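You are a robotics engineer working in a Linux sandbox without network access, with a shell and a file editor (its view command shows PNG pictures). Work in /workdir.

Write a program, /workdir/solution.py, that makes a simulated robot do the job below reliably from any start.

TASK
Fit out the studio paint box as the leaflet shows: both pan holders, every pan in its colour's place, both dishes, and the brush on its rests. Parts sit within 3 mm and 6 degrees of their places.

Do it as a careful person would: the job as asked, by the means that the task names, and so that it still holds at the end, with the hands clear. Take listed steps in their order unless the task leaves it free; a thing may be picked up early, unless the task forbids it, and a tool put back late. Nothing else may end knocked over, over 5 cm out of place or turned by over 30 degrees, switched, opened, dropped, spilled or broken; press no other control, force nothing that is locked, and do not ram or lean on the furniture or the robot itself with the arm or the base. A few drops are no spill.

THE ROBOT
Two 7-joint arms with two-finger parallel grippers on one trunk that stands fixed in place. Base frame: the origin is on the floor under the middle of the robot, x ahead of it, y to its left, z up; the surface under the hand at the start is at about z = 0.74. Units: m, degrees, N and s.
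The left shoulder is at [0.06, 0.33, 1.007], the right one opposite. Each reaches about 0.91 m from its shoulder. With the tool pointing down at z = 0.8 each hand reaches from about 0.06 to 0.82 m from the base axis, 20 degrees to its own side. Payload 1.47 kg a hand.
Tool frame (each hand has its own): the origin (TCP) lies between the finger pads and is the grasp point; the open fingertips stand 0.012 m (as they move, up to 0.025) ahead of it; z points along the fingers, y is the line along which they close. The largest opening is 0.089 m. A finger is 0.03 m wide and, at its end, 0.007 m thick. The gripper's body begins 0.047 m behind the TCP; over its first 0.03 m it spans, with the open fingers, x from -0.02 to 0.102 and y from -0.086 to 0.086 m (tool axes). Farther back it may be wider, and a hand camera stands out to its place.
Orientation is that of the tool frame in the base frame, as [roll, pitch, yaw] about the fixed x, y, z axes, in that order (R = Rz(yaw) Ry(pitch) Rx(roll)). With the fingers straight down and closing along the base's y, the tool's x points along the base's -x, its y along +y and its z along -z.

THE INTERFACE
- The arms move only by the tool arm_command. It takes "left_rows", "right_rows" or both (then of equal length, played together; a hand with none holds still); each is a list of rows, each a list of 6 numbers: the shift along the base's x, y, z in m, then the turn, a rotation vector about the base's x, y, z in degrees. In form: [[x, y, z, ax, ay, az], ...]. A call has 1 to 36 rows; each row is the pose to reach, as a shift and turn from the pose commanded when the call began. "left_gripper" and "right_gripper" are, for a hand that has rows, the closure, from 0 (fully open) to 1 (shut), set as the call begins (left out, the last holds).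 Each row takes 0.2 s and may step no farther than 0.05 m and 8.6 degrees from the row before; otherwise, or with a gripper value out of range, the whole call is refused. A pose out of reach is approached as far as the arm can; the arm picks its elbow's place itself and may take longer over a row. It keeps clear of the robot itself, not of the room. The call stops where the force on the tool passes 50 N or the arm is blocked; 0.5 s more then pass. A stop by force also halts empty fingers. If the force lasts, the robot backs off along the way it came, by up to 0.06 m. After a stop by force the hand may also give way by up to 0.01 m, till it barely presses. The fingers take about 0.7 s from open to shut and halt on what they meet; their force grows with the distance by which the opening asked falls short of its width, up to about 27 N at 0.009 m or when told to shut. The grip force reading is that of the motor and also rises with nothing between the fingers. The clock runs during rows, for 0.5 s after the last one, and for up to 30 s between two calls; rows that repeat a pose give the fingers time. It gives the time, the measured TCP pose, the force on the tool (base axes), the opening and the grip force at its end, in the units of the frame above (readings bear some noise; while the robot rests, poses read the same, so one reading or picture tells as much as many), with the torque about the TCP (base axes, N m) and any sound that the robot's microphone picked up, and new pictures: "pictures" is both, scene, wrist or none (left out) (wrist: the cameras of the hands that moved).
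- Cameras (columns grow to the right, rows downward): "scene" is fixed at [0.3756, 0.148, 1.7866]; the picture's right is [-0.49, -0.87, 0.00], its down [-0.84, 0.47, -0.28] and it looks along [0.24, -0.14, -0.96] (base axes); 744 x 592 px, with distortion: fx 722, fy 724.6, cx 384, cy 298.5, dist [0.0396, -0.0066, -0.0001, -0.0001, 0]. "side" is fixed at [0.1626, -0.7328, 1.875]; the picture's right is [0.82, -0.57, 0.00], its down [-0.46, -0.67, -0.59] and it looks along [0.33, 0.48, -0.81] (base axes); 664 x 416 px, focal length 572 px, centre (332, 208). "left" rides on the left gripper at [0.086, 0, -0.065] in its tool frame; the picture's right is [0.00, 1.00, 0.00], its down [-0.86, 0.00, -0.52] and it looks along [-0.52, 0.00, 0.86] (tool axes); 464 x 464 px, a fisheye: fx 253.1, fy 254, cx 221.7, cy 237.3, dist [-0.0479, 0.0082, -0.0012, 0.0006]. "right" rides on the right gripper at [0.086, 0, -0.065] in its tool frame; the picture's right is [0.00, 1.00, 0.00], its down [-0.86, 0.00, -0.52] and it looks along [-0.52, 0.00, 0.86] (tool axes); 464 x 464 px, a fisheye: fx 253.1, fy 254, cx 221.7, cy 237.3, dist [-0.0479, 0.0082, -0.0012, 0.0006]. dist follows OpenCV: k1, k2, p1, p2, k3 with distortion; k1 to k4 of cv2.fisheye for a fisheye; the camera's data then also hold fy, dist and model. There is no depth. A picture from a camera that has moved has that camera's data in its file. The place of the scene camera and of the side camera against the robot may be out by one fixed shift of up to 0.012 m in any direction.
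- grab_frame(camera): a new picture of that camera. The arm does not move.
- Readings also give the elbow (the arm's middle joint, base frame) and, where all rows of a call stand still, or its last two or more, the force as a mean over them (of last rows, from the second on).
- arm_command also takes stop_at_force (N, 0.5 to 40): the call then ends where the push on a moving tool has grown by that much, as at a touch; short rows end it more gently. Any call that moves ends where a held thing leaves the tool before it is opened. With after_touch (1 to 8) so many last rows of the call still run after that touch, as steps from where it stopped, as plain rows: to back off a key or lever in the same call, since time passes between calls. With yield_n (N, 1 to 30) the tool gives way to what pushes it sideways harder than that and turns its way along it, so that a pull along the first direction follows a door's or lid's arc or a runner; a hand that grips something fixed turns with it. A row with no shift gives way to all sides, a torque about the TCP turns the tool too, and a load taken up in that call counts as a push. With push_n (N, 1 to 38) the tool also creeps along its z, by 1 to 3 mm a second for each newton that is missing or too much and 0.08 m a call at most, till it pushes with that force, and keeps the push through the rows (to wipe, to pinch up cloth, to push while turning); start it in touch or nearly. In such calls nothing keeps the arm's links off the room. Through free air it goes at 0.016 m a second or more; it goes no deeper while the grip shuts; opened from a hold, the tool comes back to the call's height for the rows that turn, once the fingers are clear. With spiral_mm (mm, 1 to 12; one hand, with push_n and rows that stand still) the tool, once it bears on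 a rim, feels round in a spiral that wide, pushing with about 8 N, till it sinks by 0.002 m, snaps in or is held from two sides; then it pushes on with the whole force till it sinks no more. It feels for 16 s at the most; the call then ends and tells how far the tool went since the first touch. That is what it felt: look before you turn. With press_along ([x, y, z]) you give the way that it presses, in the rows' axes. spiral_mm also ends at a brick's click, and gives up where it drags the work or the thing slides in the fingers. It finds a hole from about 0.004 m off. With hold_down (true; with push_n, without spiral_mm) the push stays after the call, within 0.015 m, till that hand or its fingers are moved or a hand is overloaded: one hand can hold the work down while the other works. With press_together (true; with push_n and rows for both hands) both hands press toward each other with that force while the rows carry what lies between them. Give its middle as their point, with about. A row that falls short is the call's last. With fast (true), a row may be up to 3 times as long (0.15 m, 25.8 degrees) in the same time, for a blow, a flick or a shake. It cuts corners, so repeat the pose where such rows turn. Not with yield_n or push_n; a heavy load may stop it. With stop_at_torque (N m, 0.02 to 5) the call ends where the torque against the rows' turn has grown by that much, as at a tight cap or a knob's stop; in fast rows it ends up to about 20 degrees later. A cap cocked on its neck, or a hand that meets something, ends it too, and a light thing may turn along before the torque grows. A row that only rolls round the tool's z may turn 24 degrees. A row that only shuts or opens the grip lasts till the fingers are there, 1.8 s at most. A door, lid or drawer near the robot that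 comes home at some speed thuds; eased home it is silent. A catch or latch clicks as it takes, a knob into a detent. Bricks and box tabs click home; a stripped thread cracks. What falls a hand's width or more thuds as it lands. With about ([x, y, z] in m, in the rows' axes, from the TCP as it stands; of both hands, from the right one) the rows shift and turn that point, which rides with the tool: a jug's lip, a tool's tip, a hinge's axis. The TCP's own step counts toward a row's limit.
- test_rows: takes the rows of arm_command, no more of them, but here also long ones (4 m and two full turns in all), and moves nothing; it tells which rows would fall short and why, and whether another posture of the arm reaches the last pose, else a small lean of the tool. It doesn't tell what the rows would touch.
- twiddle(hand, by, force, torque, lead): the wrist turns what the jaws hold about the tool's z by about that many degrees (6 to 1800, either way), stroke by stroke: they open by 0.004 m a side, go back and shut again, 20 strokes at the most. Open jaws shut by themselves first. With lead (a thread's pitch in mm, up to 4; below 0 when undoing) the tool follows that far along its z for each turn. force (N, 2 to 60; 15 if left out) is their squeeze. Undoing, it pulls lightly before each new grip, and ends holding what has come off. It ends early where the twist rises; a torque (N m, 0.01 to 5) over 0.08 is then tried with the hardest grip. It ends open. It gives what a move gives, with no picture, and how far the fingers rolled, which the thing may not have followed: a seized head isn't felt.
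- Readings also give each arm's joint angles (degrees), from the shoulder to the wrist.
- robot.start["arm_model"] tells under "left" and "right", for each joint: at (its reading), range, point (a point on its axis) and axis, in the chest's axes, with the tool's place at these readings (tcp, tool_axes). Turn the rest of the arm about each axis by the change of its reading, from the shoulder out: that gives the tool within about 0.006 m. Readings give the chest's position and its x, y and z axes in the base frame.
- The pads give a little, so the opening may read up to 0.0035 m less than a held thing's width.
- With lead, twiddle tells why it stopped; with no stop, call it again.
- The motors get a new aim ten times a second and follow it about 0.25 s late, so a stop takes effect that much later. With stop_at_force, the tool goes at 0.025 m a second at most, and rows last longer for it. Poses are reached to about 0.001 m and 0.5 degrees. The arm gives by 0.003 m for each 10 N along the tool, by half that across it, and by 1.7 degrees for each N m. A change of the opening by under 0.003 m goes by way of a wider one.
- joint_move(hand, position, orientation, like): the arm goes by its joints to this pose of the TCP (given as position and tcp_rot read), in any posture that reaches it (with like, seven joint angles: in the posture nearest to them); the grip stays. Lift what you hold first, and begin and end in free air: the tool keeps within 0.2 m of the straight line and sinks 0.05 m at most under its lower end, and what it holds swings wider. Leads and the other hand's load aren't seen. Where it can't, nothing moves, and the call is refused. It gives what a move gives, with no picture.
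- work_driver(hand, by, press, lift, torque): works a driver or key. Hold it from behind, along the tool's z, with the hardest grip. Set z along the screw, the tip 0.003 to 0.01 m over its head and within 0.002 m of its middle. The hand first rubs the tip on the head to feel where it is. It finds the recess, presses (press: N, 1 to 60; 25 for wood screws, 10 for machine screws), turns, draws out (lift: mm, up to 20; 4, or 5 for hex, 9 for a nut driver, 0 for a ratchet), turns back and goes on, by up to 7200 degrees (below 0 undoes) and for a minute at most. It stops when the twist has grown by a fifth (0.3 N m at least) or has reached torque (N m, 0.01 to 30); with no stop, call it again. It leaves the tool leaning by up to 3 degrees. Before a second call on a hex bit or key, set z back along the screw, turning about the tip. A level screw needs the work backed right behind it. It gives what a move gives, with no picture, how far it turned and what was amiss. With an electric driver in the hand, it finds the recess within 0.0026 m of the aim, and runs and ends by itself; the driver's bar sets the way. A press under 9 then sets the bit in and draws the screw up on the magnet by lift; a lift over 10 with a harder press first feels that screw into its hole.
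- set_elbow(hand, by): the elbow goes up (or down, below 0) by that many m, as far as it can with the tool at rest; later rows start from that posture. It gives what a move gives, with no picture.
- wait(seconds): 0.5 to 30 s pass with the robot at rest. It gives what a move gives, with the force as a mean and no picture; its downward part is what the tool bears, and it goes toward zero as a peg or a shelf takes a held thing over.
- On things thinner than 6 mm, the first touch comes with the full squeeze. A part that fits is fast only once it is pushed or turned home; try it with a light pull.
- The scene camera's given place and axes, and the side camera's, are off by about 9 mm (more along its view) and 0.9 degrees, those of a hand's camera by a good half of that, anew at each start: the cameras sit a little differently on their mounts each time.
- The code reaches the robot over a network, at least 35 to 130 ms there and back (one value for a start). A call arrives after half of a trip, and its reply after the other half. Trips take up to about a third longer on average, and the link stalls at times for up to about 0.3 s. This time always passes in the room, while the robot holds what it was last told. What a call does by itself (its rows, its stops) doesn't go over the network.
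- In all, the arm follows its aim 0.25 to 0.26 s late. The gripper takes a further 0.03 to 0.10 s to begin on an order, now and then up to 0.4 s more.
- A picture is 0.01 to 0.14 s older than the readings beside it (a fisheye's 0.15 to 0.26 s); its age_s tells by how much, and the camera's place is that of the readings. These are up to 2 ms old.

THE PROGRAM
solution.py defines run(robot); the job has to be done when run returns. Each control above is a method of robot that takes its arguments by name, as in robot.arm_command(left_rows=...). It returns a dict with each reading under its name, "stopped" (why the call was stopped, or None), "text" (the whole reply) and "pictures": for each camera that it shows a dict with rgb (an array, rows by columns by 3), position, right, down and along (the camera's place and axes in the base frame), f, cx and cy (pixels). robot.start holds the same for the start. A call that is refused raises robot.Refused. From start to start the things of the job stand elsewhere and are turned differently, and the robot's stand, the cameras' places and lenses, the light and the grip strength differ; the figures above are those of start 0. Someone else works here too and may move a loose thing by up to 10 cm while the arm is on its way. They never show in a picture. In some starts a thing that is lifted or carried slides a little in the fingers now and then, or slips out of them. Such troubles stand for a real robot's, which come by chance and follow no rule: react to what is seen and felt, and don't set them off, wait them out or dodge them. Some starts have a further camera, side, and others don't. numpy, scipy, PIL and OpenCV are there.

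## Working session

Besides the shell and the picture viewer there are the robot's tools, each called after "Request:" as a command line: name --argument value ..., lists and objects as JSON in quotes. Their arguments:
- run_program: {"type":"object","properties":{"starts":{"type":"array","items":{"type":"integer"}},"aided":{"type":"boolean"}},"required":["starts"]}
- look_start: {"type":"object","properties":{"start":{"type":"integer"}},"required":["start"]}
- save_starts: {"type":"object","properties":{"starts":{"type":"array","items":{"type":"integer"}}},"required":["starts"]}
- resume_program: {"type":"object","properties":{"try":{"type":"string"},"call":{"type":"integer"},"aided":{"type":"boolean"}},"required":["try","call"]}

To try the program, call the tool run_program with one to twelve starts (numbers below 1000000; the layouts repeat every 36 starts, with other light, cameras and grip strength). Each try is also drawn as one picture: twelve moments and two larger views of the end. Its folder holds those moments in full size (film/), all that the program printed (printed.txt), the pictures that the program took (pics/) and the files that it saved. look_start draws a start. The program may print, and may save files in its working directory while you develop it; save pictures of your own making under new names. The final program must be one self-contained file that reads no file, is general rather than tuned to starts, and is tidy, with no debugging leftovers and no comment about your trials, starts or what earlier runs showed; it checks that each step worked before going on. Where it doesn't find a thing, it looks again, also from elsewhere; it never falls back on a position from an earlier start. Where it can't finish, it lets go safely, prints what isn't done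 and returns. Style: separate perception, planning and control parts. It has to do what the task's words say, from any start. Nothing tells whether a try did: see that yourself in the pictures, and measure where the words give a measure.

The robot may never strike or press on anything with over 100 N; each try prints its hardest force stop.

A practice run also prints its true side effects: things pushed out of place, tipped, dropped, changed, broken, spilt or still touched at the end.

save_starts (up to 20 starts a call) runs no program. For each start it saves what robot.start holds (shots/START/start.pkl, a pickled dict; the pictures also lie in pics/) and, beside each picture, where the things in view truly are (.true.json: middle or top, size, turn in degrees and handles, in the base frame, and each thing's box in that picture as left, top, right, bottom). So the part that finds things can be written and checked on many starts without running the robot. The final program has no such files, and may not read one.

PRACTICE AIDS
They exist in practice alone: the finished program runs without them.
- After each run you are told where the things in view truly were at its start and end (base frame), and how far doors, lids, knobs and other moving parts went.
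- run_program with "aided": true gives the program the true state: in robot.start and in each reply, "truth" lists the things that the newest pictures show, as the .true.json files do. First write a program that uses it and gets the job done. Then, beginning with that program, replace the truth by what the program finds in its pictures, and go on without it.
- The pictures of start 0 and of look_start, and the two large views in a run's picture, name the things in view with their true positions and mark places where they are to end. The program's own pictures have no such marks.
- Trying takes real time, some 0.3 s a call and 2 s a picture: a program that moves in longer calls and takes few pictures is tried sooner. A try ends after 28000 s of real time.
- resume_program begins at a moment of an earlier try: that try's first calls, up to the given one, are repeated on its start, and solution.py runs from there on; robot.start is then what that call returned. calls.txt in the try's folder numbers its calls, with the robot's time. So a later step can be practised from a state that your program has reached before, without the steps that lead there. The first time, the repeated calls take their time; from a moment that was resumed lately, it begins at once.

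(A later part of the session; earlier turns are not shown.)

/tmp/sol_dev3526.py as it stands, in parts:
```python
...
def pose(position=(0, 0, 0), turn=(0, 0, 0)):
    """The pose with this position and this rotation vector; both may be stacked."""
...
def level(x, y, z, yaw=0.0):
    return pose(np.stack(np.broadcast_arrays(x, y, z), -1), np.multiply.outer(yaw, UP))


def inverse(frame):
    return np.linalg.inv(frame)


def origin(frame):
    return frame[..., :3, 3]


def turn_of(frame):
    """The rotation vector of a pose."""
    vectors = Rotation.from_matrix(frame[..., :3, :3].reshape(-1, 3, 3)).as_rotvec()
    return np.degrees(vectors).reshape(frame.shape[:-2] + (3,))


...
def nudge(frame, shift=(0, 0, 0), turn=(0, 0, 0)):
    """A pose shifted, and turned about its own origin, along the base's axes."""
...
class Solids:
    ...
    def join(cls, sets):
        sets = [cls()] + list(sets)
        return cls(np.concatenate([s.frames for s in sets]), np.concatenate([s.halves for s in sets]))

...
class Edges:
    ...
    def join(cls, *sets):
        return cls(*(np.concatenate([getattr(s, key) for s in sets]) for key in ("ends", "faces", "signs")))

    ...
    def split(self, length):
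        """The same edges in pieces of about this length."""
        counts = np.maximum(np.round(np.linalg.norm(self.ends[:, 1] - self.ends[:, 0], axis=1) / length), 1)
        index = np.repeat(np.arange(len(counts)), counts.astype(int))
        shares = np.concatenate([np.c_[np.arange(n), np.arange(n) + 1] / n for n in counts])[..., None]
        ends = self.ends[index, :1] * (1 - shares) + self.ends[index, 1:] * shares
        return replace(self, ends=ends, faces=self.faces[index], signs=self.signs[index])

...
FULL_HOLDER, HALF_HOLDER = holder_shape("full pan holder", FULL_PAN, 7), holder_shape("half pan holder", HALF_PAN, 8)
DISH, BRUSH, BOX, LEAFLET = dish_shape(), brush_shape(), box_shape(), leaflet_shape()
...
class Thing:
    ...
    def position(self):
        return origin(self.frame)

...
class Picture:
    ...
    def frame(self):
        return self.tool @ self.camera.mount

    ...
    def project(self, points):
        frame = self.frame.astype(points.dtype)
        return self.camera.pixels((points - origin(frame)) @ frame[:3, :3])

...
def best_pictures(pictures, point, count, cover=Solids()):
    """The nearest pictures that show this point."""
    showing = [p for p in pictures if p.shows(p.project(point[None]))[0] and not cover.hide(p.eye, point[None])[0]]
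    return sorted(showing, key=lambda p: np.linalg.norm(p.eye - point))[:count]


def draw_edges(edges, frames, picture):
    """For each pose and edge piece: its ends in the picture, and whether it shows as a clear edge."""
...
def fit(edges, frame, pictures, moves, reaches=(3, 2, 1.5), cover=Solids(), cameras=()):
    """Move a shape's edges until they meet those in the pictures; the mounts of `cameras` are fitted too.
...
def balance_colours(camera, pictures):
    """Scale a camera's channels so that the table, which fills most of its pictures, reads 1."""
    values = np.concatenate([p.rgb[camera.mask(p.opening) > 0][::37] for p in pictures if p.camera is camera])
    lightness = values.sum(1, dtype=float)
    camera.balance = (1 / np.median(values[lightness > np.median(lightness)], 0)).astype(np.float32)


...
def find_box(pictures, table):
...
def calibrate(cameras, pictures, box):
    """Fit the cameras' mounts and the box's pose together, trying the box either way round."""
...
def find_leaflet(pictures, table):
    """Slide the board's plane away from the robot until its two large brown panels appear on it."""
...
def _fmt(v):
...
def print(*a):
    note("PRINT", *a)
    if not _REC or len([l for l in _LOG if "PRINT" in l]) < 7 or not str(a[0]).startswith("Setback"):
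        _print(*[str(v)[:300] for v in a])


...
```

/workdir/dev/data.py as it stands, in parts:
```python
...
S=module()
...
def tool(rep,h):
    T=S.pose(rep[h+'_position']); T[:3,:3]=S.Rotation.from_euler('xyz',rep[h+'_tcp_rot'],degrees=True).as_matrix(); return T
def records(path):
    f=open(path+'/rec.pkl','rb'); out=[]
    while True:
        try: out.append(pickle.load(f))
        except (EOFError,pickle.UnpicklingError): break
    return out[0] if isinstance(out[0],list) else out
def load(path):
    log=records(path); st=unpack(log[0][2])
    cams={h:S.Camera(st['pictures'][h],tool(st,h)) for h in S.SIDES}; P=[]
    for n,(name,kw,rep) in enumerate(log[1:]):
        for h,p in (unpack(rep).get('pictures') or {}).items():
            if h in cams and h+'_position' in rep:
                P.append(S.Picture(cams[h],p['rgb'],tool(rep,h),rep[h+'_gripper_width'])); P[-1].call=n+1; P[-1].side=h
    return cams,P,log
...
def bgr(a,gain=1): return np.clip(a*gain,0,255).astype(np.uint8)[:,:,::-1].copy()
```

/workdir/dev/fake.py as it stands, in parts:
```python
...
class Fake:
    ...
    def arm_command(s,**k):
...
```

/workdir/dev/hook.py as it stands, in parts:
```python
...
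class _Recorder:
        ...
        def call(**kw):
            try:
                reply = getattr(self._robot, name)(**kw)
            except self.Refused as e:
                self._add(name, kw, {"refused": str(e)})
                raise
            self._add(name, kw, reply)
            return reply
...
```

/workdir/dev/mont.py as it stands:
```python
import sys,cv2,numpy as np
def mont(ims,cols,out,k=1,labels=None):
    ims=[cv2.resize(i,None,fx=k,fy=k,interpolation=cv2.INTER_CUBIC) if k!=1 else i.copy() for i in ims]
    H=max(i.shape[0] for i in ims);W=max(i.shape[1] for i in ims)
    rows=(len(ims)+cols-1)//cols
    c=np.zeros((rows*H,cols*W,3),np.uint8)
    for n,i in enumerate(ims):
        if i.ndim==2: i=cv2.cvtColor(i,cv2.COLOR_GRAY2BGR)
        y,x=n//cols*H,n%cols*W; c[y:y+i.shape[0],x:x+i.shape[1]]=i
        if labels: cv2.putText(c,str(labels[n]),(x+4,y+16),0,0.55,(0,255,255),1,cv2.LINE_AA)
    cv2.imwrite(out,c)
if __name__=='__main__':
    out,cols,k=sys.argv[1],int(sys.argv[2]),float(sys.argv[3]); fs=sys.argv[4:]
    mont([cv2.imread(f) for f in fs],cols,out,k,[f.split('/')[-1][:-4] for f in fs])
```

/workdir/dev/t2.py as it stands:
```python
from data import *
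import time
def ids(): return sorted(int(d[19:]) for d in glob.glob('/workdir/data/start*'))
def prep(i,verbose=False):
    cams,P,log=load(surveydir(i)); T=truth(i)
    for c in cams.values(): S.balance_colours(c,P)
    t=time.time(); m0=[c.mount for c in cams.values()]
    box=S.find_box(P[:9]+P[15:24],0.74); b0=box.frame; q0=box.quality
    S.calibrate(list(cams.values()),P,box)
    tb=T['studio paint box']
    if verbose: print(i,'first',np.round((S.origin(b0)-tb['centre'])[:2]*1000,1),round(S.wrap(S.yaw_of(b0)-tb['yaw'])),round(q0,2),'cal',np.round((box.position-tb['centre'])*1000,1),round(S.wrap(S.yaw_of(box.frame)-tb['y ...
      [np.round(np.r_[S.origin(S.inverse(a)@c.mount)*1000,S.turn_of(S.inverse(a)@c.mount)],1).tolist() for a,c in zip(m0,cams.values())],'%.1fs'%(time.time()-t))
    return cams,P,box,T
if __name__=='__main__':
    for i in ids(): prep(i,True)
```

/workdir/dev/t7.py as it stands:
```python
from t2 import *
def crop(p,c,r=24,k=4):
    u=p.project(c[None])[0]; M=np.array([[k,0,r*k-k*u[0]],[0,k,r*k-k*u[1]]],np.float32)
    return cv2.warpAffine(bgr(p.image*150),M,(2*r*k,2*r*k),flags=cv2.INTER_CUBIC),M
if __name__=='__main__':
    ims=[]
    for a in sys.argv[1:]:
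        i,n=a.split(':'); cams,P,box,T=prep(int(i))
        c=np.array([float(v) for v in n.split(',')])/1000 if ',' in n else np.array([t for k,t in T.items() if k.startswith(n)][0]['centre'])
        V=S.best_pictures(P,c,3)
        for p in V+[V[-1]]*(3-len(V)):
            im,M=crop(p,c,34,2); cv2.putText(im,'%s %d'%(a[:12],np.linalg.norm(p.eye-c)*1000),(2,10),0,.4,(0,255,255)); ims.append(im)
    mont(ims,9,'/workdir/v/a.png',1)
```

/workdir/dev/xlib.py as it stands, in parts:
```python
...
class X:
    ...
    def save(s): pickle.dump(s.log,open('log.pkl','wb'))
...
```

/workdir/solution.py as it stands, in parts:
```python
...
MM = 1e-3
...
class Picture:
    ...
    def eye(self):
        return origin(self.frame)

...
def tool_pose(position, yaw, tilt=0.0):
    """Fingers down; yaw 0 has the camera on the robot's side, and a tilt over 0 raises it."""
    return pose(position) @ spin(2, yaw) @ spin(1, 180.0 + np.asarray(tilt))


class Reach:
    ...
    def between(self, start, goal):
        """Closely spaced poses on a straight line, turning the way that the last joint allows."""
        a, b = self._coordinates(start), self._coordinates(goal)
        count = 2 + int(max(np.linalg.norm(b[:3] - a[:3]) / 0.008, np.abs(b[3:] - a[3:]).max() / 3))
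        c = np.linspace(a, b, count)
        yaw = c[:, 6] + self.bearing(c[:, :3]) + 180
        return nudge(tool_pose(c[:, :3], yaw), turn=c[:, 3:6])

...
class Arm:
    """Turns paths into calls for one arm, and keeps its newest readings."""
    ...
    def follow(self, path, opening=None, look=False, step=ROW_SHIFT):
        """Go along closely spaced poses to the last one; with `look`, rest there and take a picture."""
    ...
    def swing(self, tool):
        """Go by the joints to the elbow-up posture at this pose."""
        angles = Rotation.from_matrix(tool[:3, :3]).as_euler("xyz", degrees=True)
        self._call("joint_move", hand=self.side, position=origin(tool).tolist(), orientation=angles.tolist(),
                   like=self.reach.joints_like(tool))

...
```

View /workdir/runs/009_start3/film.png

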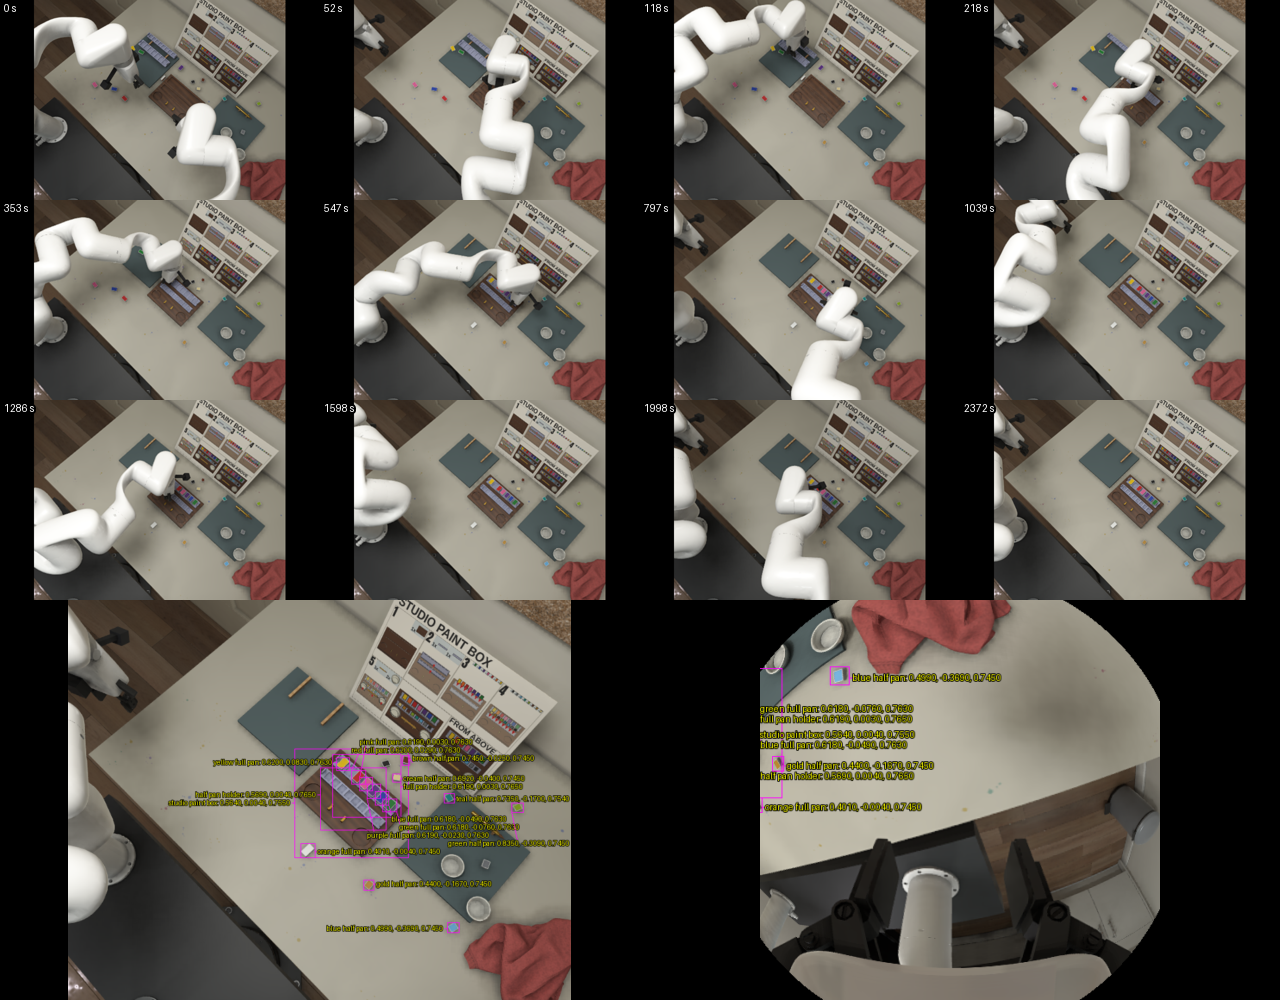

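```bash
cd /workdir; cat > dev/calls.py <<'E'
from data import *
log=records(sys.argv[1]); a,b=int(sys.argv[2]),int(sys.argv[3])
cmd={h:tool(log[0][2],h) for h in S.SIDES}
for n,(name,kw,r) in enumerate(log):
    if n==0 or 'refused' in r: continue
    h=kw.get('hand') or [s for s in S.SIDES if s+'_rows' in kw][0]
    T=tool(r,h); row=np.array(kw[h+'_rows'][-1]) if h+'_rows' in kw else None
    cmd[h]=T if row is None or r['stopped'] else S.nudge(cmd[h],row[:3],row[3:])
    if a<=n<=b:
        print(n,h[0],len(kw.get(h+'_rows',[])),'row',None if row is None else np.round(row[:3]*1000,1),'pos',np.round(S.origin(T)*1000,1),'err',np.round((S.origin(T)-S.origin(cmd[h]))*1000,1),np.round(S.turn_of(T@S.inverse(cmd[h])),2),'w%.1f'%(r[h+'_gripper_width']*1000),'F',np.round(r[h+'_ft_force'],0),'t%.0f'%r['time_s'],(r['stopped'] or '')[:25], np.round(r[h+'_joint angles']).astype(int) if len(sys.argv)>4 else '')
E
python dev/calls.py runs/009_start3 42 53; python dev/calls.py runs/009_start3 84 92;  python dev/calls.py runs/009_start3 176 184; sed -n 51p runs/009_start3/calls.txt | cut -c1-600; python - <<'E'
import sys; sys.path.insert(0,'/workdir/dev')
from data import *
log=records('/workdir/runs/009_start3'); print(log[50][2]['text'][:700])
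E
```

```text
42 l 11 row [ -51.4 -262.7   37.5] pos [626.5   1.2 822.9] err [-0.3  0.7 -1.4] [-0.24  0.08 -0.08] w38.1 F [ 0.  1. -0.] t131  
43 l 5 row [ -0.5  -0.7 -35.1] pos [ 6.261e+02 -4.000e-01  7.890e+02] err [-0.1 -0.2 -0.2] [-0.34  0.08 -0.04] w38.1 F [-0.  1.  0.] t134  
44 l 1 row [-0.1  0.9  0. ] pos [6.266e+02 3.000e-01 7.882e+02] err [ 0.5 -0.4 -1. ] [-0.14 -0.22 -0.  ] w38.1 F [-1. -0.  0.] t134  
45 l 1 row [-0.6  0.2  0.8] pos [6.247e+02 7.000e-01 7.901e+02] err [-0.8 -0.2  0.1] [-0.24 -0.22  0.04] w38.1 F [-1. -0.  0.] t135  
46 l 1 row [ 1.3 -0.2 -1.1] pos [626.7   0.9 788.6] err [-0.1  0.2 -0.3] [-0.34 -0.22  0.07] w38.1 F [ 0. -0.  0.] t136  
47 l 1 row [-0.7 -0.4  0.4] pos [6.259e+02 2.000e-01 7.893e+02] err [-0.1 -0.1  0. ] [-0.04  0.18  0.11] w38.1 F [-0.  1.  0.] t137  
48 l 1 row [ 0.1  0.3 -0.3] pos [6.258e+02 2.000e-01 7.894e+02] err [-0.3 -0.4  0.4] [-0.14  0.18 -0.35] w38.1 F [ 0. -1.  0.] t138  
49 l 7 row [  0.    0.  -11.1] pos [6.264e+02 5.000e-01 7.853e+02] err [0. 0. 0.] [-0.  0.  0.] w38.1 F [1. 0. 0.] t139 stopped in row 4 (left ha 
50 l 1 row [0. 0. 0.] pos [626.5   9.9 782.2] err [ 0.1  9.4 -3.1] [ 0.4  0.1 -0.3] w38.1 F [-9.  5. 12.] t149  
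51 l 1 row [0. 0. 0.] pos [626.3   9.9 782.2] err [-0.1  9.4 -3.1] [ 0.4  0.1 -0.3] w43.9 F [ 0.  0. -0.] t151  
52 l 6 row [ 0.  0. 43.] pos [627.9  10.2 818.5] err [ 1.5  9.7 -9.8] [ 0.7   0.29 -0.3 ] w43.9 F [-0. -0.  0.] t153  
53 l 4 row [ 0.  0. 43.] pos [627.4   9.9 862.2] err [ 1.   9.4 -9.1] [ 0.7   0.29 -0.3 ] w43.9 F [ 1.  0. -1.] t154  
84 l 13 row [-164.6 -253.1   38. ] pos [575.9  10.2 823.5] err [ 1.7 10.6 -9.5] [ 0.72  0.26 -0.18] w26.9 F [-0. -0. -0.] t258  
85 l 5 row [ -1.    0.4 -35.1] pos [574.5  11.1 789.6] err [ 1.3 11.1 -8.3] [ 0.62  0.36 -0.29] w26.9 F [ 0.  0. -1.] t261  
86 l 1 row [ 0.4 -0.5  0. ] pos [574.6   9.4 789.7] err [ 1.1  9.8 -8.2] [ 0.52  0.36 -0.41] w26.9 F [ 0. -1.  0.] t261  
87 l 1 row [ 0.3  1.2 -0.1] pos [574.3  10.7 790.3] err [ 0.5  9.9 -7.5] [ 0.42  0.37 -0.52] w26.9 F [ 0. -0.  0.] t262  
88 l 1 row [ 0.6 -0.1 -0.7] pos [575.2  10.2 788.8] err [ 0.9  9.5 -8.3] [ 0.32  0.37 -0.63] w26.9 F [ 0. -1.  0.] t263  
89 l 1 row [-0.3  0.4  0.8] pos [575.   10.  789.9] err [ 1.   8.9 -8. ] [ 0.71  0.37 -0.34] w26.9 F [-0. -1. -1.] t264  
90 l 1 row [-0.1  0.6 -0.3] pos [574.4  11.8 789.9] err [ 0.6 10.  -7.7] [ 0.92  0.36 -0.46] w26.9 F [ 0. -0. -1.] t265  
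91 l 7 row [  0.   0. -11.] pos [575.1  11.  783.1] err [0. 0. 0.] [ 0. -0.  0.] w26.9 F [-0.  1.  0.] t266 stopped in row 5 (left ha 
92 l 1 row [0. 0. 0.] pos [575.1  11.1 783.1] err [0.  0.1 0. ] [0. 0. 0.] w33.1 F [ 0.  0. -1.] t267  
176 l 15 row [-44.3 -65.3   8.5] pos [625.  -27.2 829. ] err [-0.3  0.4  0.2] [ 0.09 -0.21  0.29] w30.1 F [ 0. -0.  0.] t492  
177 l 5 row [  0.4   1.9 -36.2] pos [626.4 -24.8 792. ] err [ 0.7  0.9 -0.6] [-0.11 -0.01  0.08] w30.1 F [ 0. -0. -0.] t494  
178 l 1 row [-1.  -0.5  0. ] pos [625.5 -25.7 792. ] err [ 0.8  0.5 -0.6] [ 0.09 -0.21 -0.12] w30.1 F [-1.  0.  0.] t495  
179 l 1 row [-0.1  0.4  0. ] pos [624.6 -25.7 792.3] err [-0.   0.1 -0.3] [-0.01 -0.21  0.08] w30.1 F [ 1. -0.  0.] t496  
180 l 1 row [ 0.8  0.4 -0.3] pos [624.4 -25.7 792.2] err [-1.1 -0.3 -0.1] [-0.01 -0.21  0.18] w30.1 F [ 0.  0. -1.] t497  
181 l 1 row [ 1.   0.4 -0.2] pos [626.1 -23.8 792. ] err [-0.4  1.3 -0.1] [-0.01 -0.21  0.27] w30.1 F [ 0. -0.  0.] t498  
182 l 1 row [-0.7 -1.5  0. ] pos [625.  -26.3 791.7] err [-0.8  0.3 -0.4] [-0.01 -0.21 -0.13] w30.1 F [ 0. -1. -1.] t498  
183 l 5 row [ 0.   0.  -8.4] pos [625.6 -26.  787. ] err [0. 0. 0.] [-0.  0.  0.] w30.1 F [ 1. -0.  0.] t500 stopped in row 5 (left ha 
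184 l 1 row [0. 0. 0.] pos [625.4 -26.1 786.8] err [-0.2 -0.1 -0.2] [-0.  0.  0.] w36.1 F [ 0. -0. -1.] t501  
51 151.2 s arm_command
time_s: 149.4
left_position: [0.6265, 0.0099, 0.7822]
left_tcp_rot: [179.9, 0.1, -90.8]
left_ft_force: [-8.9, 5.2, 11.5]
left_mean force: [-0.18, 0.24, 7.49]
left_moment: [-0.04, -0.03, 0.07]
left_gripper_width: 0.0381
left_finger_force: 20.0
left_joint angles: [16.5, 49.4, 18.6, 77.4, -17.0, 56.1, -52.2]
left_elbow: [0.3003, 0.2428, 1.1593]
right_position: [0.3289, -0.4801, 0.9797]
right_tcp_rot: [-179.9, -0.2, -20.0]
right_ft_force: [0.2, 0.1, 0.6]
right_mean force: [0.0, 0.02, 0.0]
right_moment: [0.0, 0.0, 0.0]
right_gripper_width: 0.0622
right_finger_force: 0.0
right_joint angles: [23.6, -46.4, -41.8, 142.9, -29.7, 76.8, 19.2]
right_elbow: [-0.0936, -0.4364, 1.2387]
left joints allow a t
```

```bash
cd /workdir
cat > dev/x4.py <<'E'
def run(robot):
    arm = Arm(robot, "left"); other = Arm(robot, "right")
    other.swing(tool_pose([0.33, -0.48, 0.98], 160))
    arm.swing(tool_pose([0.33, 0.48, 0.98], 200))
    arm.follow(arm.reach.between(arm.tool, tool_pose([0.6, 0.03, 0.86], 90)))
    def step(row, n=1):
        for _ in range(n):
            robot.arm_command(left_rows=[list(np.array(row, float) * [MM, MM, MM, 1, 1, 1])])
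    step([0] * 6, 8)
    for k, d in ((0, 0.15), (1, 0.15), (2, -0.4), (3, 0.04), (4, 0.04), (5, 0.05)):
        for s in (1, -1):
            step(np.eye(6)[k] * d * s, 10)
    for _ in range(5):
        step([0, 0, 5, 0, 0, 0]); step([0, 0, -5, 0, 0, 0])
    for _ in range(6):
        robot.arm_command(left_rows=[[0, 0, 0.003, 0, 0, 0], [0, 0, 0.0015, 0, 0, 0], [0, 0, 0, 0, 0, 0]])
E
cat src/*.py dev/x4.py dev/hook.py > solution.py
```

```text
(no output)
```

Request:
run_program --starts '[3]'

```text
start 3: the program ran to its end; ended at 130 s after 147 calls; force stops 0; side effects: none; picture: runs/010_start3/film.png
truly, at the start (base frame, m): studio paint box middle [0.57, 0.0, 0.755], turned -90.0 degrees; full pan holder middle [0.678, 0.262, 0.77], turned -90.0 degrees; yellow full pan middle [0.624, 0.368, 0.754], turned -23.0 degrees; orange full pan middle [0.61, 0.132, 0.749], turned 95.0 degrees; red full pan middle [0.398, 0.198, 0.745], turned 177.0 degrees; pink full pan middle [0.345, 0.362, 0.745], turned -9.0 degrees; purple full pan middle [0.719, 0.105, 0.745], turned 91.0 degrees; blue full pan middle [0.397, 0.273, 0.745], turned 32.0 degrees; green full pan middle [0.64, 0.319, 0.754], turned -167.0 degrees; half pan holder middle [0.74, 0.262, 0.77], turned -90.0 degrees; cream half pan middle [0.692, -0.04, 0.745], turned -148.0 degrees; gold half pan middle [0.44, -0.167, 0.745], turned -87.0 degrees; brown half pan middle [0.745, -0.025, 0.745], turned 115.0 degrees; green half pan middle [0.835, -0.309, 0.745], turned -114.0 degrees; teal half pan middle [0.735, -0.17, 0.754], turned 158.0 degrees; blue half pan middle [0.499, -0.369, 0.745], turned 73.0 degrees
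truly, at the end (base frame, m): studio paint box middle [0.57, 0.0, 0.755], turned -90.0 degrees; full pan holder middle [0.678, 0.262, 0.77], turned -90.0 degrees; yellow full pan middle [0.624, 0.368, 0.754], turned -23.0 degrees; orange full pan middle [0.61, 0.132, 0.749], turned 95.0 degrees; red full pan middle [0.398, 0.198, 0.745], turned 177.0 degrees; pink full pan middle [0.345, 0.362, 0.745], turned -9.0 degrees; purple full pan middle [0.719, 0.105, 0.745], turned 91.0 degrees; blue full pan middle [0.397, 0.273, 0.745], turned 32.0 degrees; green full pan middle [0.64, 0.319, 0.754], turned -167.0 degrees; half pan holder middle [0.74, 0.262, 0.77], turned -90.0 degrees; cream half pan middle [0.692, -0.04, 0.745], turned -148.0 degrees; gold half pan middle [0.44, -0.167, 0.745], turned -87.0 degrees; brown half pan middle [0.745, -0.025, 0.745], turned 115.0 degrees; green half pan middle [0.835, -0.309, 0.745], turned -114.0 degrees; teal half pan middle [0.735, -0.17, 0.754], turned 158.0 degrees; blue half pan middle [0.499, -0.369, 0.745], turned 73.0 degrees
calls 148 real 84s cpu 0s
```

```bash
cd /workdir; cat > dev/t17.py <<'E'
from data import *
from PIL import Image, ImageDraw
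log=records(sys.argv[1]); h='left'; cmd=None; E=[];C=[]
for n,(name,kw,r) in enumerate(log):
    if n<2: continue
    T=tool(r,h)
    if n==2: cmd=S.tool_pose([0.33,0.48,0.98],200); continue
    row=np.array(kw[h+'_rows'][-1]); cmd=S.nudge(cmd,row[:3],row[3:])
    if n==3: c0=cmd
    E.append(np.r_[(S.origin(T)-S.origin(c0))*1000,S.turn_of(T@S.inverse(c0))]); C.append(np.r_[(S.origin(cmd)-S.origin(c0))*1000,S.turn_of(cmd@S.inverse(c0))])
E=np.array(E);C=np.array(C)
im=Image.new('RGB',(1200,780),'white'); d=ImageDraw.Draw(im)
for k in range(6):
    y0=65+130*k; sc=[25,25,11,80,80,80][k]
    d.text((2,y0-60),'x y z rx ry rz'.split()[k]+' (grid 1mm / 0.5deg)',fill='black')
    for g in (-1,0,1): yy=y0-g*sc*(1 if k<3 else .5); d.line([(0,yy),(1200,yy)],fill=(220,220,220))
    d.line([(10+8*i,y0-v*sc) for i,v in enumerate(C[:,k])],fill='blue'); d.line([(10+8*i,y0-v*sc) for i,v in enumerate(E[:,k])],fill='red')
im.save('/workdir/v/a.png')
E
python dev/t17.py runs/010_start3
```

```text
(no output)
```

View /workdir/v/a.png

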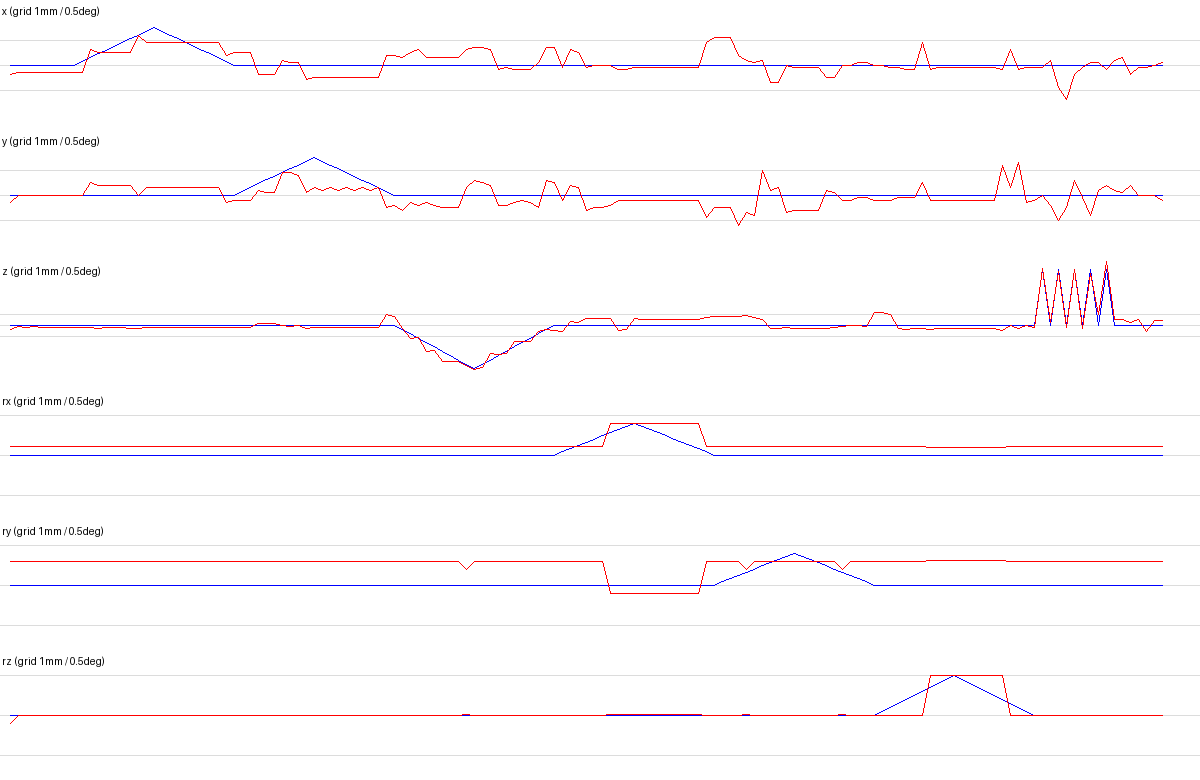

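```bash
cd /workdir; cat >> dev/t17.py <<'E'
last=None
for i,(c,e) in enumerate(zip(C,E)):
    key=tuple(np.round(e,1))
    if key!=last and i<128: print(i,'c',' '.join('%.2f'%v for v in c if abs(v)>.005),'|',' '.join('%.1f'%v for v in e+0),log[i+3][2]['left_joint angles'] if i<32 else '')
    last=key
print(log[3][2]['left_tcp_rot'],log[3][2]['left_position'],S.origin(c0))
E
python dev/t17.py runs/010_start3 | cut -c1-110
```

```text
0 c  | -0.4 -0.3 -0.4 0.1 0.3 -0.1 [24.2, 34.8, 6.3, 86.7, -4.1, 58.9, -58.7]
1 c  | -0.3 -0.0 -0.1 0.1 0.3 -0.0 [24.1, 34.7, 6.3, 86.8, -4.1, 58.8, -58.6]
2 c  | -0.3 -0.0 -0.2 0.1 0.3 -0.0 [24.1, 34.7, 6.3, 86.8, -4.1, 58.8, -58.6]
3 c  | -0.3 -0.0 -0.1 0.1 0.3 -0.0 [24.1, 34.7, 6.3, 86.8, -4.1, 58.8, -58.6]
4 c  | -0.3 -0.0 -0.2 0.1 0.3 -0.0 [24.1, 34.7, 6.3, 86.8, -4.1, 58.8, -58.6]
10 c 0.30 | 0.6 0.5 -0.2 0.1 0.3 -0.0 [24.1, 34.7, 6.3, 86.7, -4.1, 58.9, -58.7]
11 c 0.45 | 0.5 0.4 -0.3 0.1 0.3 -0.0 [24.1, 34.7, 6.3, 86.7, -4.1, 58.9, -58.7]
12 c 0.60 | 0.5 0.4 -0.2 0.1 0.3 -0.0 [24.1, 34.7, 6.3, 86.7, -4.1, 58.9, -58.7]
15 c 1.05 | 0.5 0.4 -0.3 0.1 0.3 -0.0 [24.1, 34.7, 6.3, 86.7, -4.1, 58.9, -58.7]
16 c 1.20 | 1.2 -0.0 -0.3 0.1 0.3 -0.0 [24.1, 34.9, 6.3, 86.4, -4.1, 59.0, -58.7]
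17 c 1.35 | 0.9 0.3 -0.2 0.1 0.3 -0.0 [24.1, 34.8, 6.3, 86.5, -4.1, 59.0, -58.7]
27 c 0.15 | 0.4 -0.3 -0.2 0.1 0.3 -0.0 [24.2, 34.8, 6.3, 86.6, -4.1, 58.9, -58.6]
28 c  | 0.5 -0.2 -0.2 0.1 0.3 -0.0 [24.2, 34.8, 6.3, 86.6, -4.1, 58.9, -58.6]
31 c 0.45 | -0.4 0.2 0.1 0.1 0.3 -0.0 [24.1, 34.6, 6.3, 87.0, -4.1, 58.8, -58.7]
32 c 0.60 | -0.4 0.1 0.1 0.1 0.3 -0.0 
34 c 0.90 | 0.2 0.9 0.0 0.1 0.3 -0.0 
35 c 1.05 | 0.1 0.9 -0.1 0.1 0.3 -0.0 
36 c 1.20 | 0.1 0.8 0.0 0.1 0.3 -0.0 
37 c 1.35 | -0.6 0.1 -0.3 0.1 0.3 -0.0 
38 c 1.50 | -0.5 0.3 -0.2 0.1 0.3 -0.0 
39 c 1.35 | -0.5 0.2 -0.2 0.1 0.3 -0.0 
40 c 1.20 | -0.5 0.3 -0.2 0.1 0.3 -0.0 
41 c 1.05 | -0.5 0.2 -0.2 0.1 0.3 -0.0 
42 c 0.90 | -0.5 0.3 -0.2 0.1 0.3 -0.0 
43 c 0.75 | -0.5 0.2 -0.2 0.1 0.3 -0.0 
44 c 0.60 | -0.5 0.3 -0.2 0.1 0.3 -0.0 
45 c 0.45 | -0.5 0.2 -0.2 0.1 0.3 -0.0 
46 c 0.30 | -0.5 0.3 -0.2 0.1 0.3 -0.0 
47 c 0.15 | 0.4 -0.5 1.0 0.1 0.3 -0.0 
48 c  | 0.4 -0.4 0.8 0.1 0.3 -0.0 
49 c -0.40 | 0.3 -0.6 -0.3 0.1 0.3 -0.0 
50 c -0.80 | 0.5 -0.3 -1.2 0.1 0.3 -0.0 
51 c -1.20 | 0.6 -0.4 -1.1 0.1 0.3 -0.0 
52 c -1.60 | 0.3 -0.3 -2.4 0.1 0.3 -0.0 
53 c -2.00 | 0.3 -0.4 -2.3 0.1 0.3 -0.0 
54 c -2.40 | 0.3 -0.5 -3.3 0.1 0.3 -0.0 
57 c -3.60 | 0.6 0.3 -3.7 0.1 0.2 0.0 
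58 c -4.00 | 0.7 0.6 -4.0 0.1 0.3 -0.0 
59 c -3.60 | 0.7 0.5 -3.9 0.1 0.3 -0.0 
60 c -3.20 | 0.6 0.4 -2.6 0.1 0.3 -0.0 
61 c -2.80 | -0.2 -0.4 -2.7 0.1 0.3 -0.0 
62 c -2.40 | -0.1 -0.4 -2.6 0.1 0.3 -0.0 
63 c -2.00 | -0.2 -0.3 -1.5 0.1 0.3 -0.0 
64 c -1.60 | -0.2 -0.2 -1.5 0.1 0.3 -0.0 
65 c -1.20 | -0.2 -0.3 -1.5 0.1 0.3 -0.0 
66 c -0.80 | 0.1 -0.5 -0.6 0.1 0.3 -0.0 
67 c -0.40 | 0.7 0.6 -0.4 0.1 0.3 -0.0 
68 c  | 0.7 0.5 -0.5 0.1 0.3 -0.0 
69 c 0.04 | -0.1 -0.2 -0.6 0.1 0.3 -0.0 
70 c 0.08 | 0.6 0.4 0.3 0.1 0.3 -0.0 
71 c 0.12 | 0.5 0.3 0.2 0.1 0.3 -0.0 
72 c 0.16 | -0.1 -0.6 0.6 0.1 0.3 -0.0 
73 c 0.20 | 0.0 -0.5 0.6 0.1 0.3 -0.0 
75 c 0.28 | 0.0 -0.4 0.6 0.4 -0.1 0.0 
76 c 0.32 | -0.2 -0.2 -0.5 0.4 -0.1 0.0 
77 c 0.36 | -0.2 -0.2 -0.4 0.4 -0.1 0.0 
78 c 0.40 | -0.1 -0.2 0.6 0.4 -0.1 0.0 
79 c 0.36 | -0.1 -0.2 0.5 0.4 -0.1 0.0 
87 c 0.04 | 0.9 -0.9 0.7 0.1 0.3 -0.0 
88 c  | 1.1 -0.5 0.8 0.1 0.3 -0.0 
91 c 0.12 | 0.4 -1.2 0.8 0.1 0.3 -0.0 
92 c 0.16 | 0.2 -0.7 0.9 0.1 0.2 0.0 
93 c 0.20 | 0.1 -0.8 0.7 0.1 0.3 -0.0 
94 c 0.24 | 0.2 1.0 0.5 0.1 0.3 -0.0 
95 c 0.28 | -0.7 0.2 -0.3 0.1 0.3 -0.0 
96 c 0.32 | -0.7 0.3 -0.3 0.1 0.3 -0.0 
97 c 0.36 | 0.0 -0.7 -0.2 0.1 0.3 -0.0 
98 c 0.40 | -0.1 -0.6 -0.3 0.1 0.3 -0.0 
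102 c 0.24 | -0.5 0.2 -0.3 0.1 0.3 -0.0 
103 c 0.20 | -0.5 0.1 -0.2 0.1 0.3 -0.0 
104 c 0.16 | 0.0 -0.2 -0.1 0.1 0.2 0.0 
105 c 0.12 | 0.0 -0.2 0.0 0.1 0.3 -0.0 
106 c 0.08 | 0.1 -0.1 0.0 0.1 0.3 -0.0 
107 c 0.04 | 0.1 -0.1 -0.1 0.1 0.3 -0.0 
108 c  | 0.0 -0.2 1.1 0.1 0.3 -0.0 
110 c 0.10 | -0.1 -0.2 1.0 0.1 0.3 -0.0 
111 c 0.15 | -0.1 -0.1 -0.3 0.1 0.3 -0.0 
112 c 0.20 | -0.2 -0.1 -0.4 0.1 0.3 -0.0 
113 c 0.25 | -0.2 -0.1 -0.3 0.1 0.3 -0.0 
114 c 0.30 | 0.9 0.5 -0.3 0.1 0.3 -0.0 
115 c 0.35 | -0.2 -0.2 -0.4 0.1 0.3 0.5 
116 c 0.40 | -0.1 -0.2 -0.3 0.1 0.3 0.5 
124 c 0.20 | -0.2 1.2 -0.5 0.1 0.3 0.5 
125 c 0.15 | 0.6 0.3 0.0 0.1 0.3 -0.0 
126 c 0.10 | -0.2 1.3 -0.3 0.1 0.3 -0.0 
127 c 0.05 | -0.1 -0.3 0.0 0.1 0.3 -0.0 
[179.8, 0.0, -90.2] [0.5995, 0.0299, 0.8593] [0.5999 0.0302 0.8597]
```

```bash
cd /workdir
cat > dev/rp.py <<'E'
from data import *
import time
def replay(path,n0=30):
    cams,P,log=load(path); first=P[:n0]
    for c in cams.values(): S.balance_colours(c,first[:18])
    box=S.find_box(first[:18],.74); S.calibrate(list(cams.values()),first,box)
    return cams,P,box,{p.call:p for p in P}
def crop(p,c,r=24,k=4,gain=150):
    u=p.project(c[None])[0]; M=np.array([[k,0,r*k-k*u[0]],[0,k,r*k-k*u[1]]],np.float32)
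    return cv2.warpAffine(bgr(p.image*gain),M,(2*r*k,2*r*k),flags=cv2.INTER_CUBIC),M
def overlay(im,M,p,edges,frame,col=(0,0,255)):
    px,clear=S.draw_edges(edges,frame[None],p)
    for a,b in px[0][clear[0]]:
        cv2.line(im,tuple(np.round((M@np.r_[a,1])*16).astype(int)),tuple(np.round((M@np.r_[b,1])*16).astype(int)),col,1,cv2.LINE_AA,4)
F=S._fmt
def delta(a,b): return F(S.nudge(S.pose(),S.origin(a)-S.origin(b),S.turn_of(a@S.inverse(b))))
E
cat > dev/t18.py <<'E'
from rp import *
cams,P,box,C=replay('/workdir/runs/009_start3')
print([p.call for p in P[:40]], F(box))
for p in P[:30]+[C[42]]:
    if np.linalg.norm(p.eye-box.position)<.3:
        f,q=S.fit(S.BOX.edges,box.frame,[p],S.LEVEL,(3,2,1.5)); print(p.call,p.side[0],'%.0f'%(np.linalg.norm(p.eye-box.position)*1000),delta(f,box.frame),'%.2f'%q,end=' ; ')
print()
g=S.level(.6777,.262,.7621,90)
for V in ([C[35],C[36],C[37]],[C[35]],[C[36]],[C[37]],[C[39]]):
    f,q=S.fit(S.FULL_HOLDER.edges,g,V,S.LEVEL); print([p.call for p in V],F(f),q,np.round(V[0].eye*1000))
ims=[]
c=np.array([.610,.132,.748])
for k in (127,128,129,135): ims.append(crop(C[k],c,30,4)[0])
for k in (142,143,144): ims.append(crop(C[k],np.array([.4015,-.0035,.745]),30,4)[0])
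for k in (39,42,114,118,126): ims.append(cv2.resize(bgr(C[k].image*150),(240,240),interpolation=cv2.INTER_AREA))
mont(ims,6,'/workdir/v/a.png',1)
E
python dev/t18.py
```

```text
[3, 4, 5, 6, 7, 8, 9, 10, 11, 13, 14, 15, 16, 17, 18, 19, 20, 21, 22, 23, 24, 25, 26, 27, 29, 30, 31, 32, 33, 34, 35, 36, 37, 39, 42, 52, 54, 55, 56, 57] <box 569.8,0.2,756.6 y-90 l0 q0.96>
5 l 251 [-0.3 0.3 0.6|0.0 0.0 -0.0] 1.00 ; 6 l 242 [-0.2 -0.0 -0.2|0.0 0.0 -0.2] 0.99 ; 15 r 244 [-0.3 -0.1 0.7|0.0 0.0 -0.1] 1.00 ; 16 r 242 [0.1 -0.3 0.0|0.0 0.0 0.0] 0.91 ; 22 r 193 [-0.1 0.0 -0.2|0.0 0.0 -0.0] 0.93 ; 23 r 190 [-0.1 0.0 0.1|0.0 0.0 -0.0] 1.00 ; 24 r 188 [0.1 0.1 -0.1|0.0 0.0 0.0] 0.99 ; 25 r 189 [-0.1 0.0 -0.0|0.0 0.0 0.0] 0.99 ; 26 r 190 [0.0 -0.1 0.1|0.0 0.0 0.0] 0.97 ; 27 r 189 [-0.0 0.1 0.0|0.0 0.0 -0.0] 0.97 ; 29 l 195 [0.2 -0.3 0.3|0.0 0.0 -0.1] 0.97 ; 30 l 194 [-0.1 -0.2 -0.0|0.0 0.0 -0.0] 0.99 ; 31 l 194 [-0.2 0.1 0.2|0.0 0.0 0.4] 0.99 ; 32 l 191 [0.3 0.0 0.0|0.0 0.0 0.0] 0.99 ; 33 l 195 [-0.0 0.2 -0.2|0.0 0.0 -0.0] 1.00 ; 34 l 193 [-0.0 0.1 -0.0|0.0 0.0 0.0] 0.98 ; 42 l 166 [0.1 0.5 -0.0|0.0 0.0 -0.1] 0.79 ; 
[35, 36, 37] [677.7 262.0 762.1|0.0 0.0 89.9] 0.8285714285714286 [665. 215. 926.]
[35] [677.7 262.3 761.0|0.0 0.0 89.9] 0.9714285714285714 [665. 215. 926.]
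[36] [677.2 262.2 761.3|0.0 0.0 90.0] 0.9714285714285714 [726. 255. 924.]
[37] [678.0 261.2 761.1|0.0 0.0 89.9] 0.9571428571428572 [675. 311. 925.]
[39] [677.6 263.2 761.6|0.0 0.0 90.0] 0.9142857142857143 [670. 176. 896.]
```

View /workdir/v/a.png

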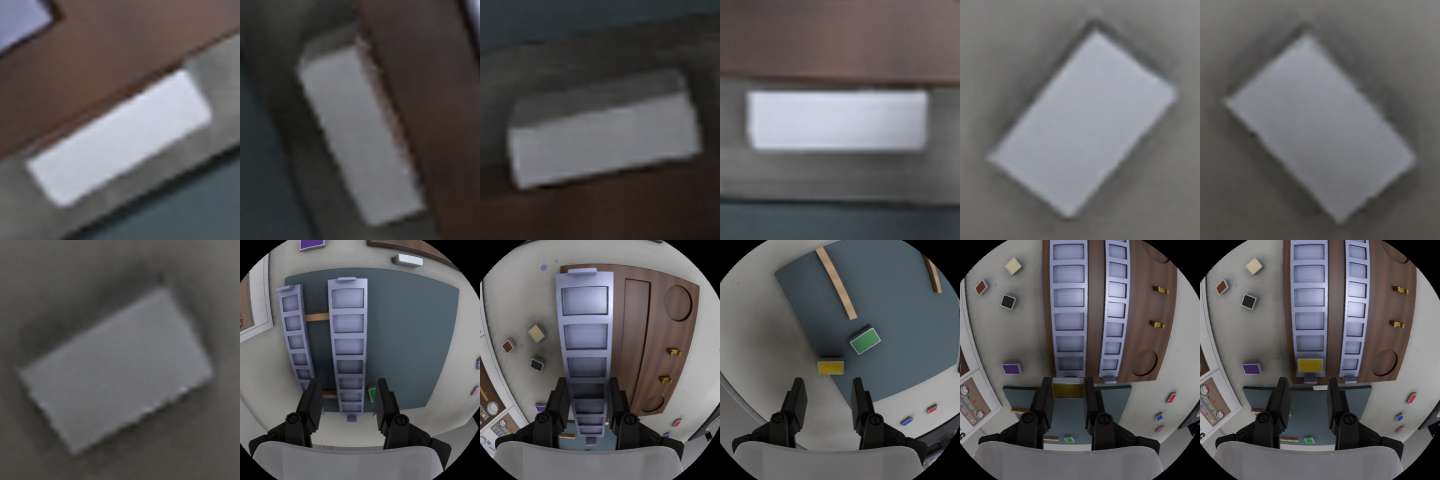

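```bash
cd /workdir; cat > dev/t19.py <<'E'
from t2 import *
from t7 import crop
ims=[]
for a in sys.argv[1:]:
    i,n=a.split(':'); cams,P,box,T=prep(int(i)); c=np.array([float(v) for v in n.split(',')])/1000
    L=S.find_leaflet(P,box.position[2]-.018); print(i,S._fmt(L))
    for p in S.best_pictures(P,c,2):
        im,M=crop(p,c,90,2); ims.append(im)
mont(ims,4,'/workdir/v/a.png',1)
E
python dev/t19.py 4:922,228,749 21:860,246,749 22:689,-139,749 9:499,-5,766
```

```text
4 <leaflet 829.6,-50.1,738.9 y-90 l0 q1.00>
21 <leaflet 779.9,0.0,738.9 y-90 l0 q0.99>
22 <leaflet 780.1,0.3,739.0 y-90 l0 q0.99>
9 <leaflet 779.9,-49.9,738.7 y-90 l0 q1.00>
```

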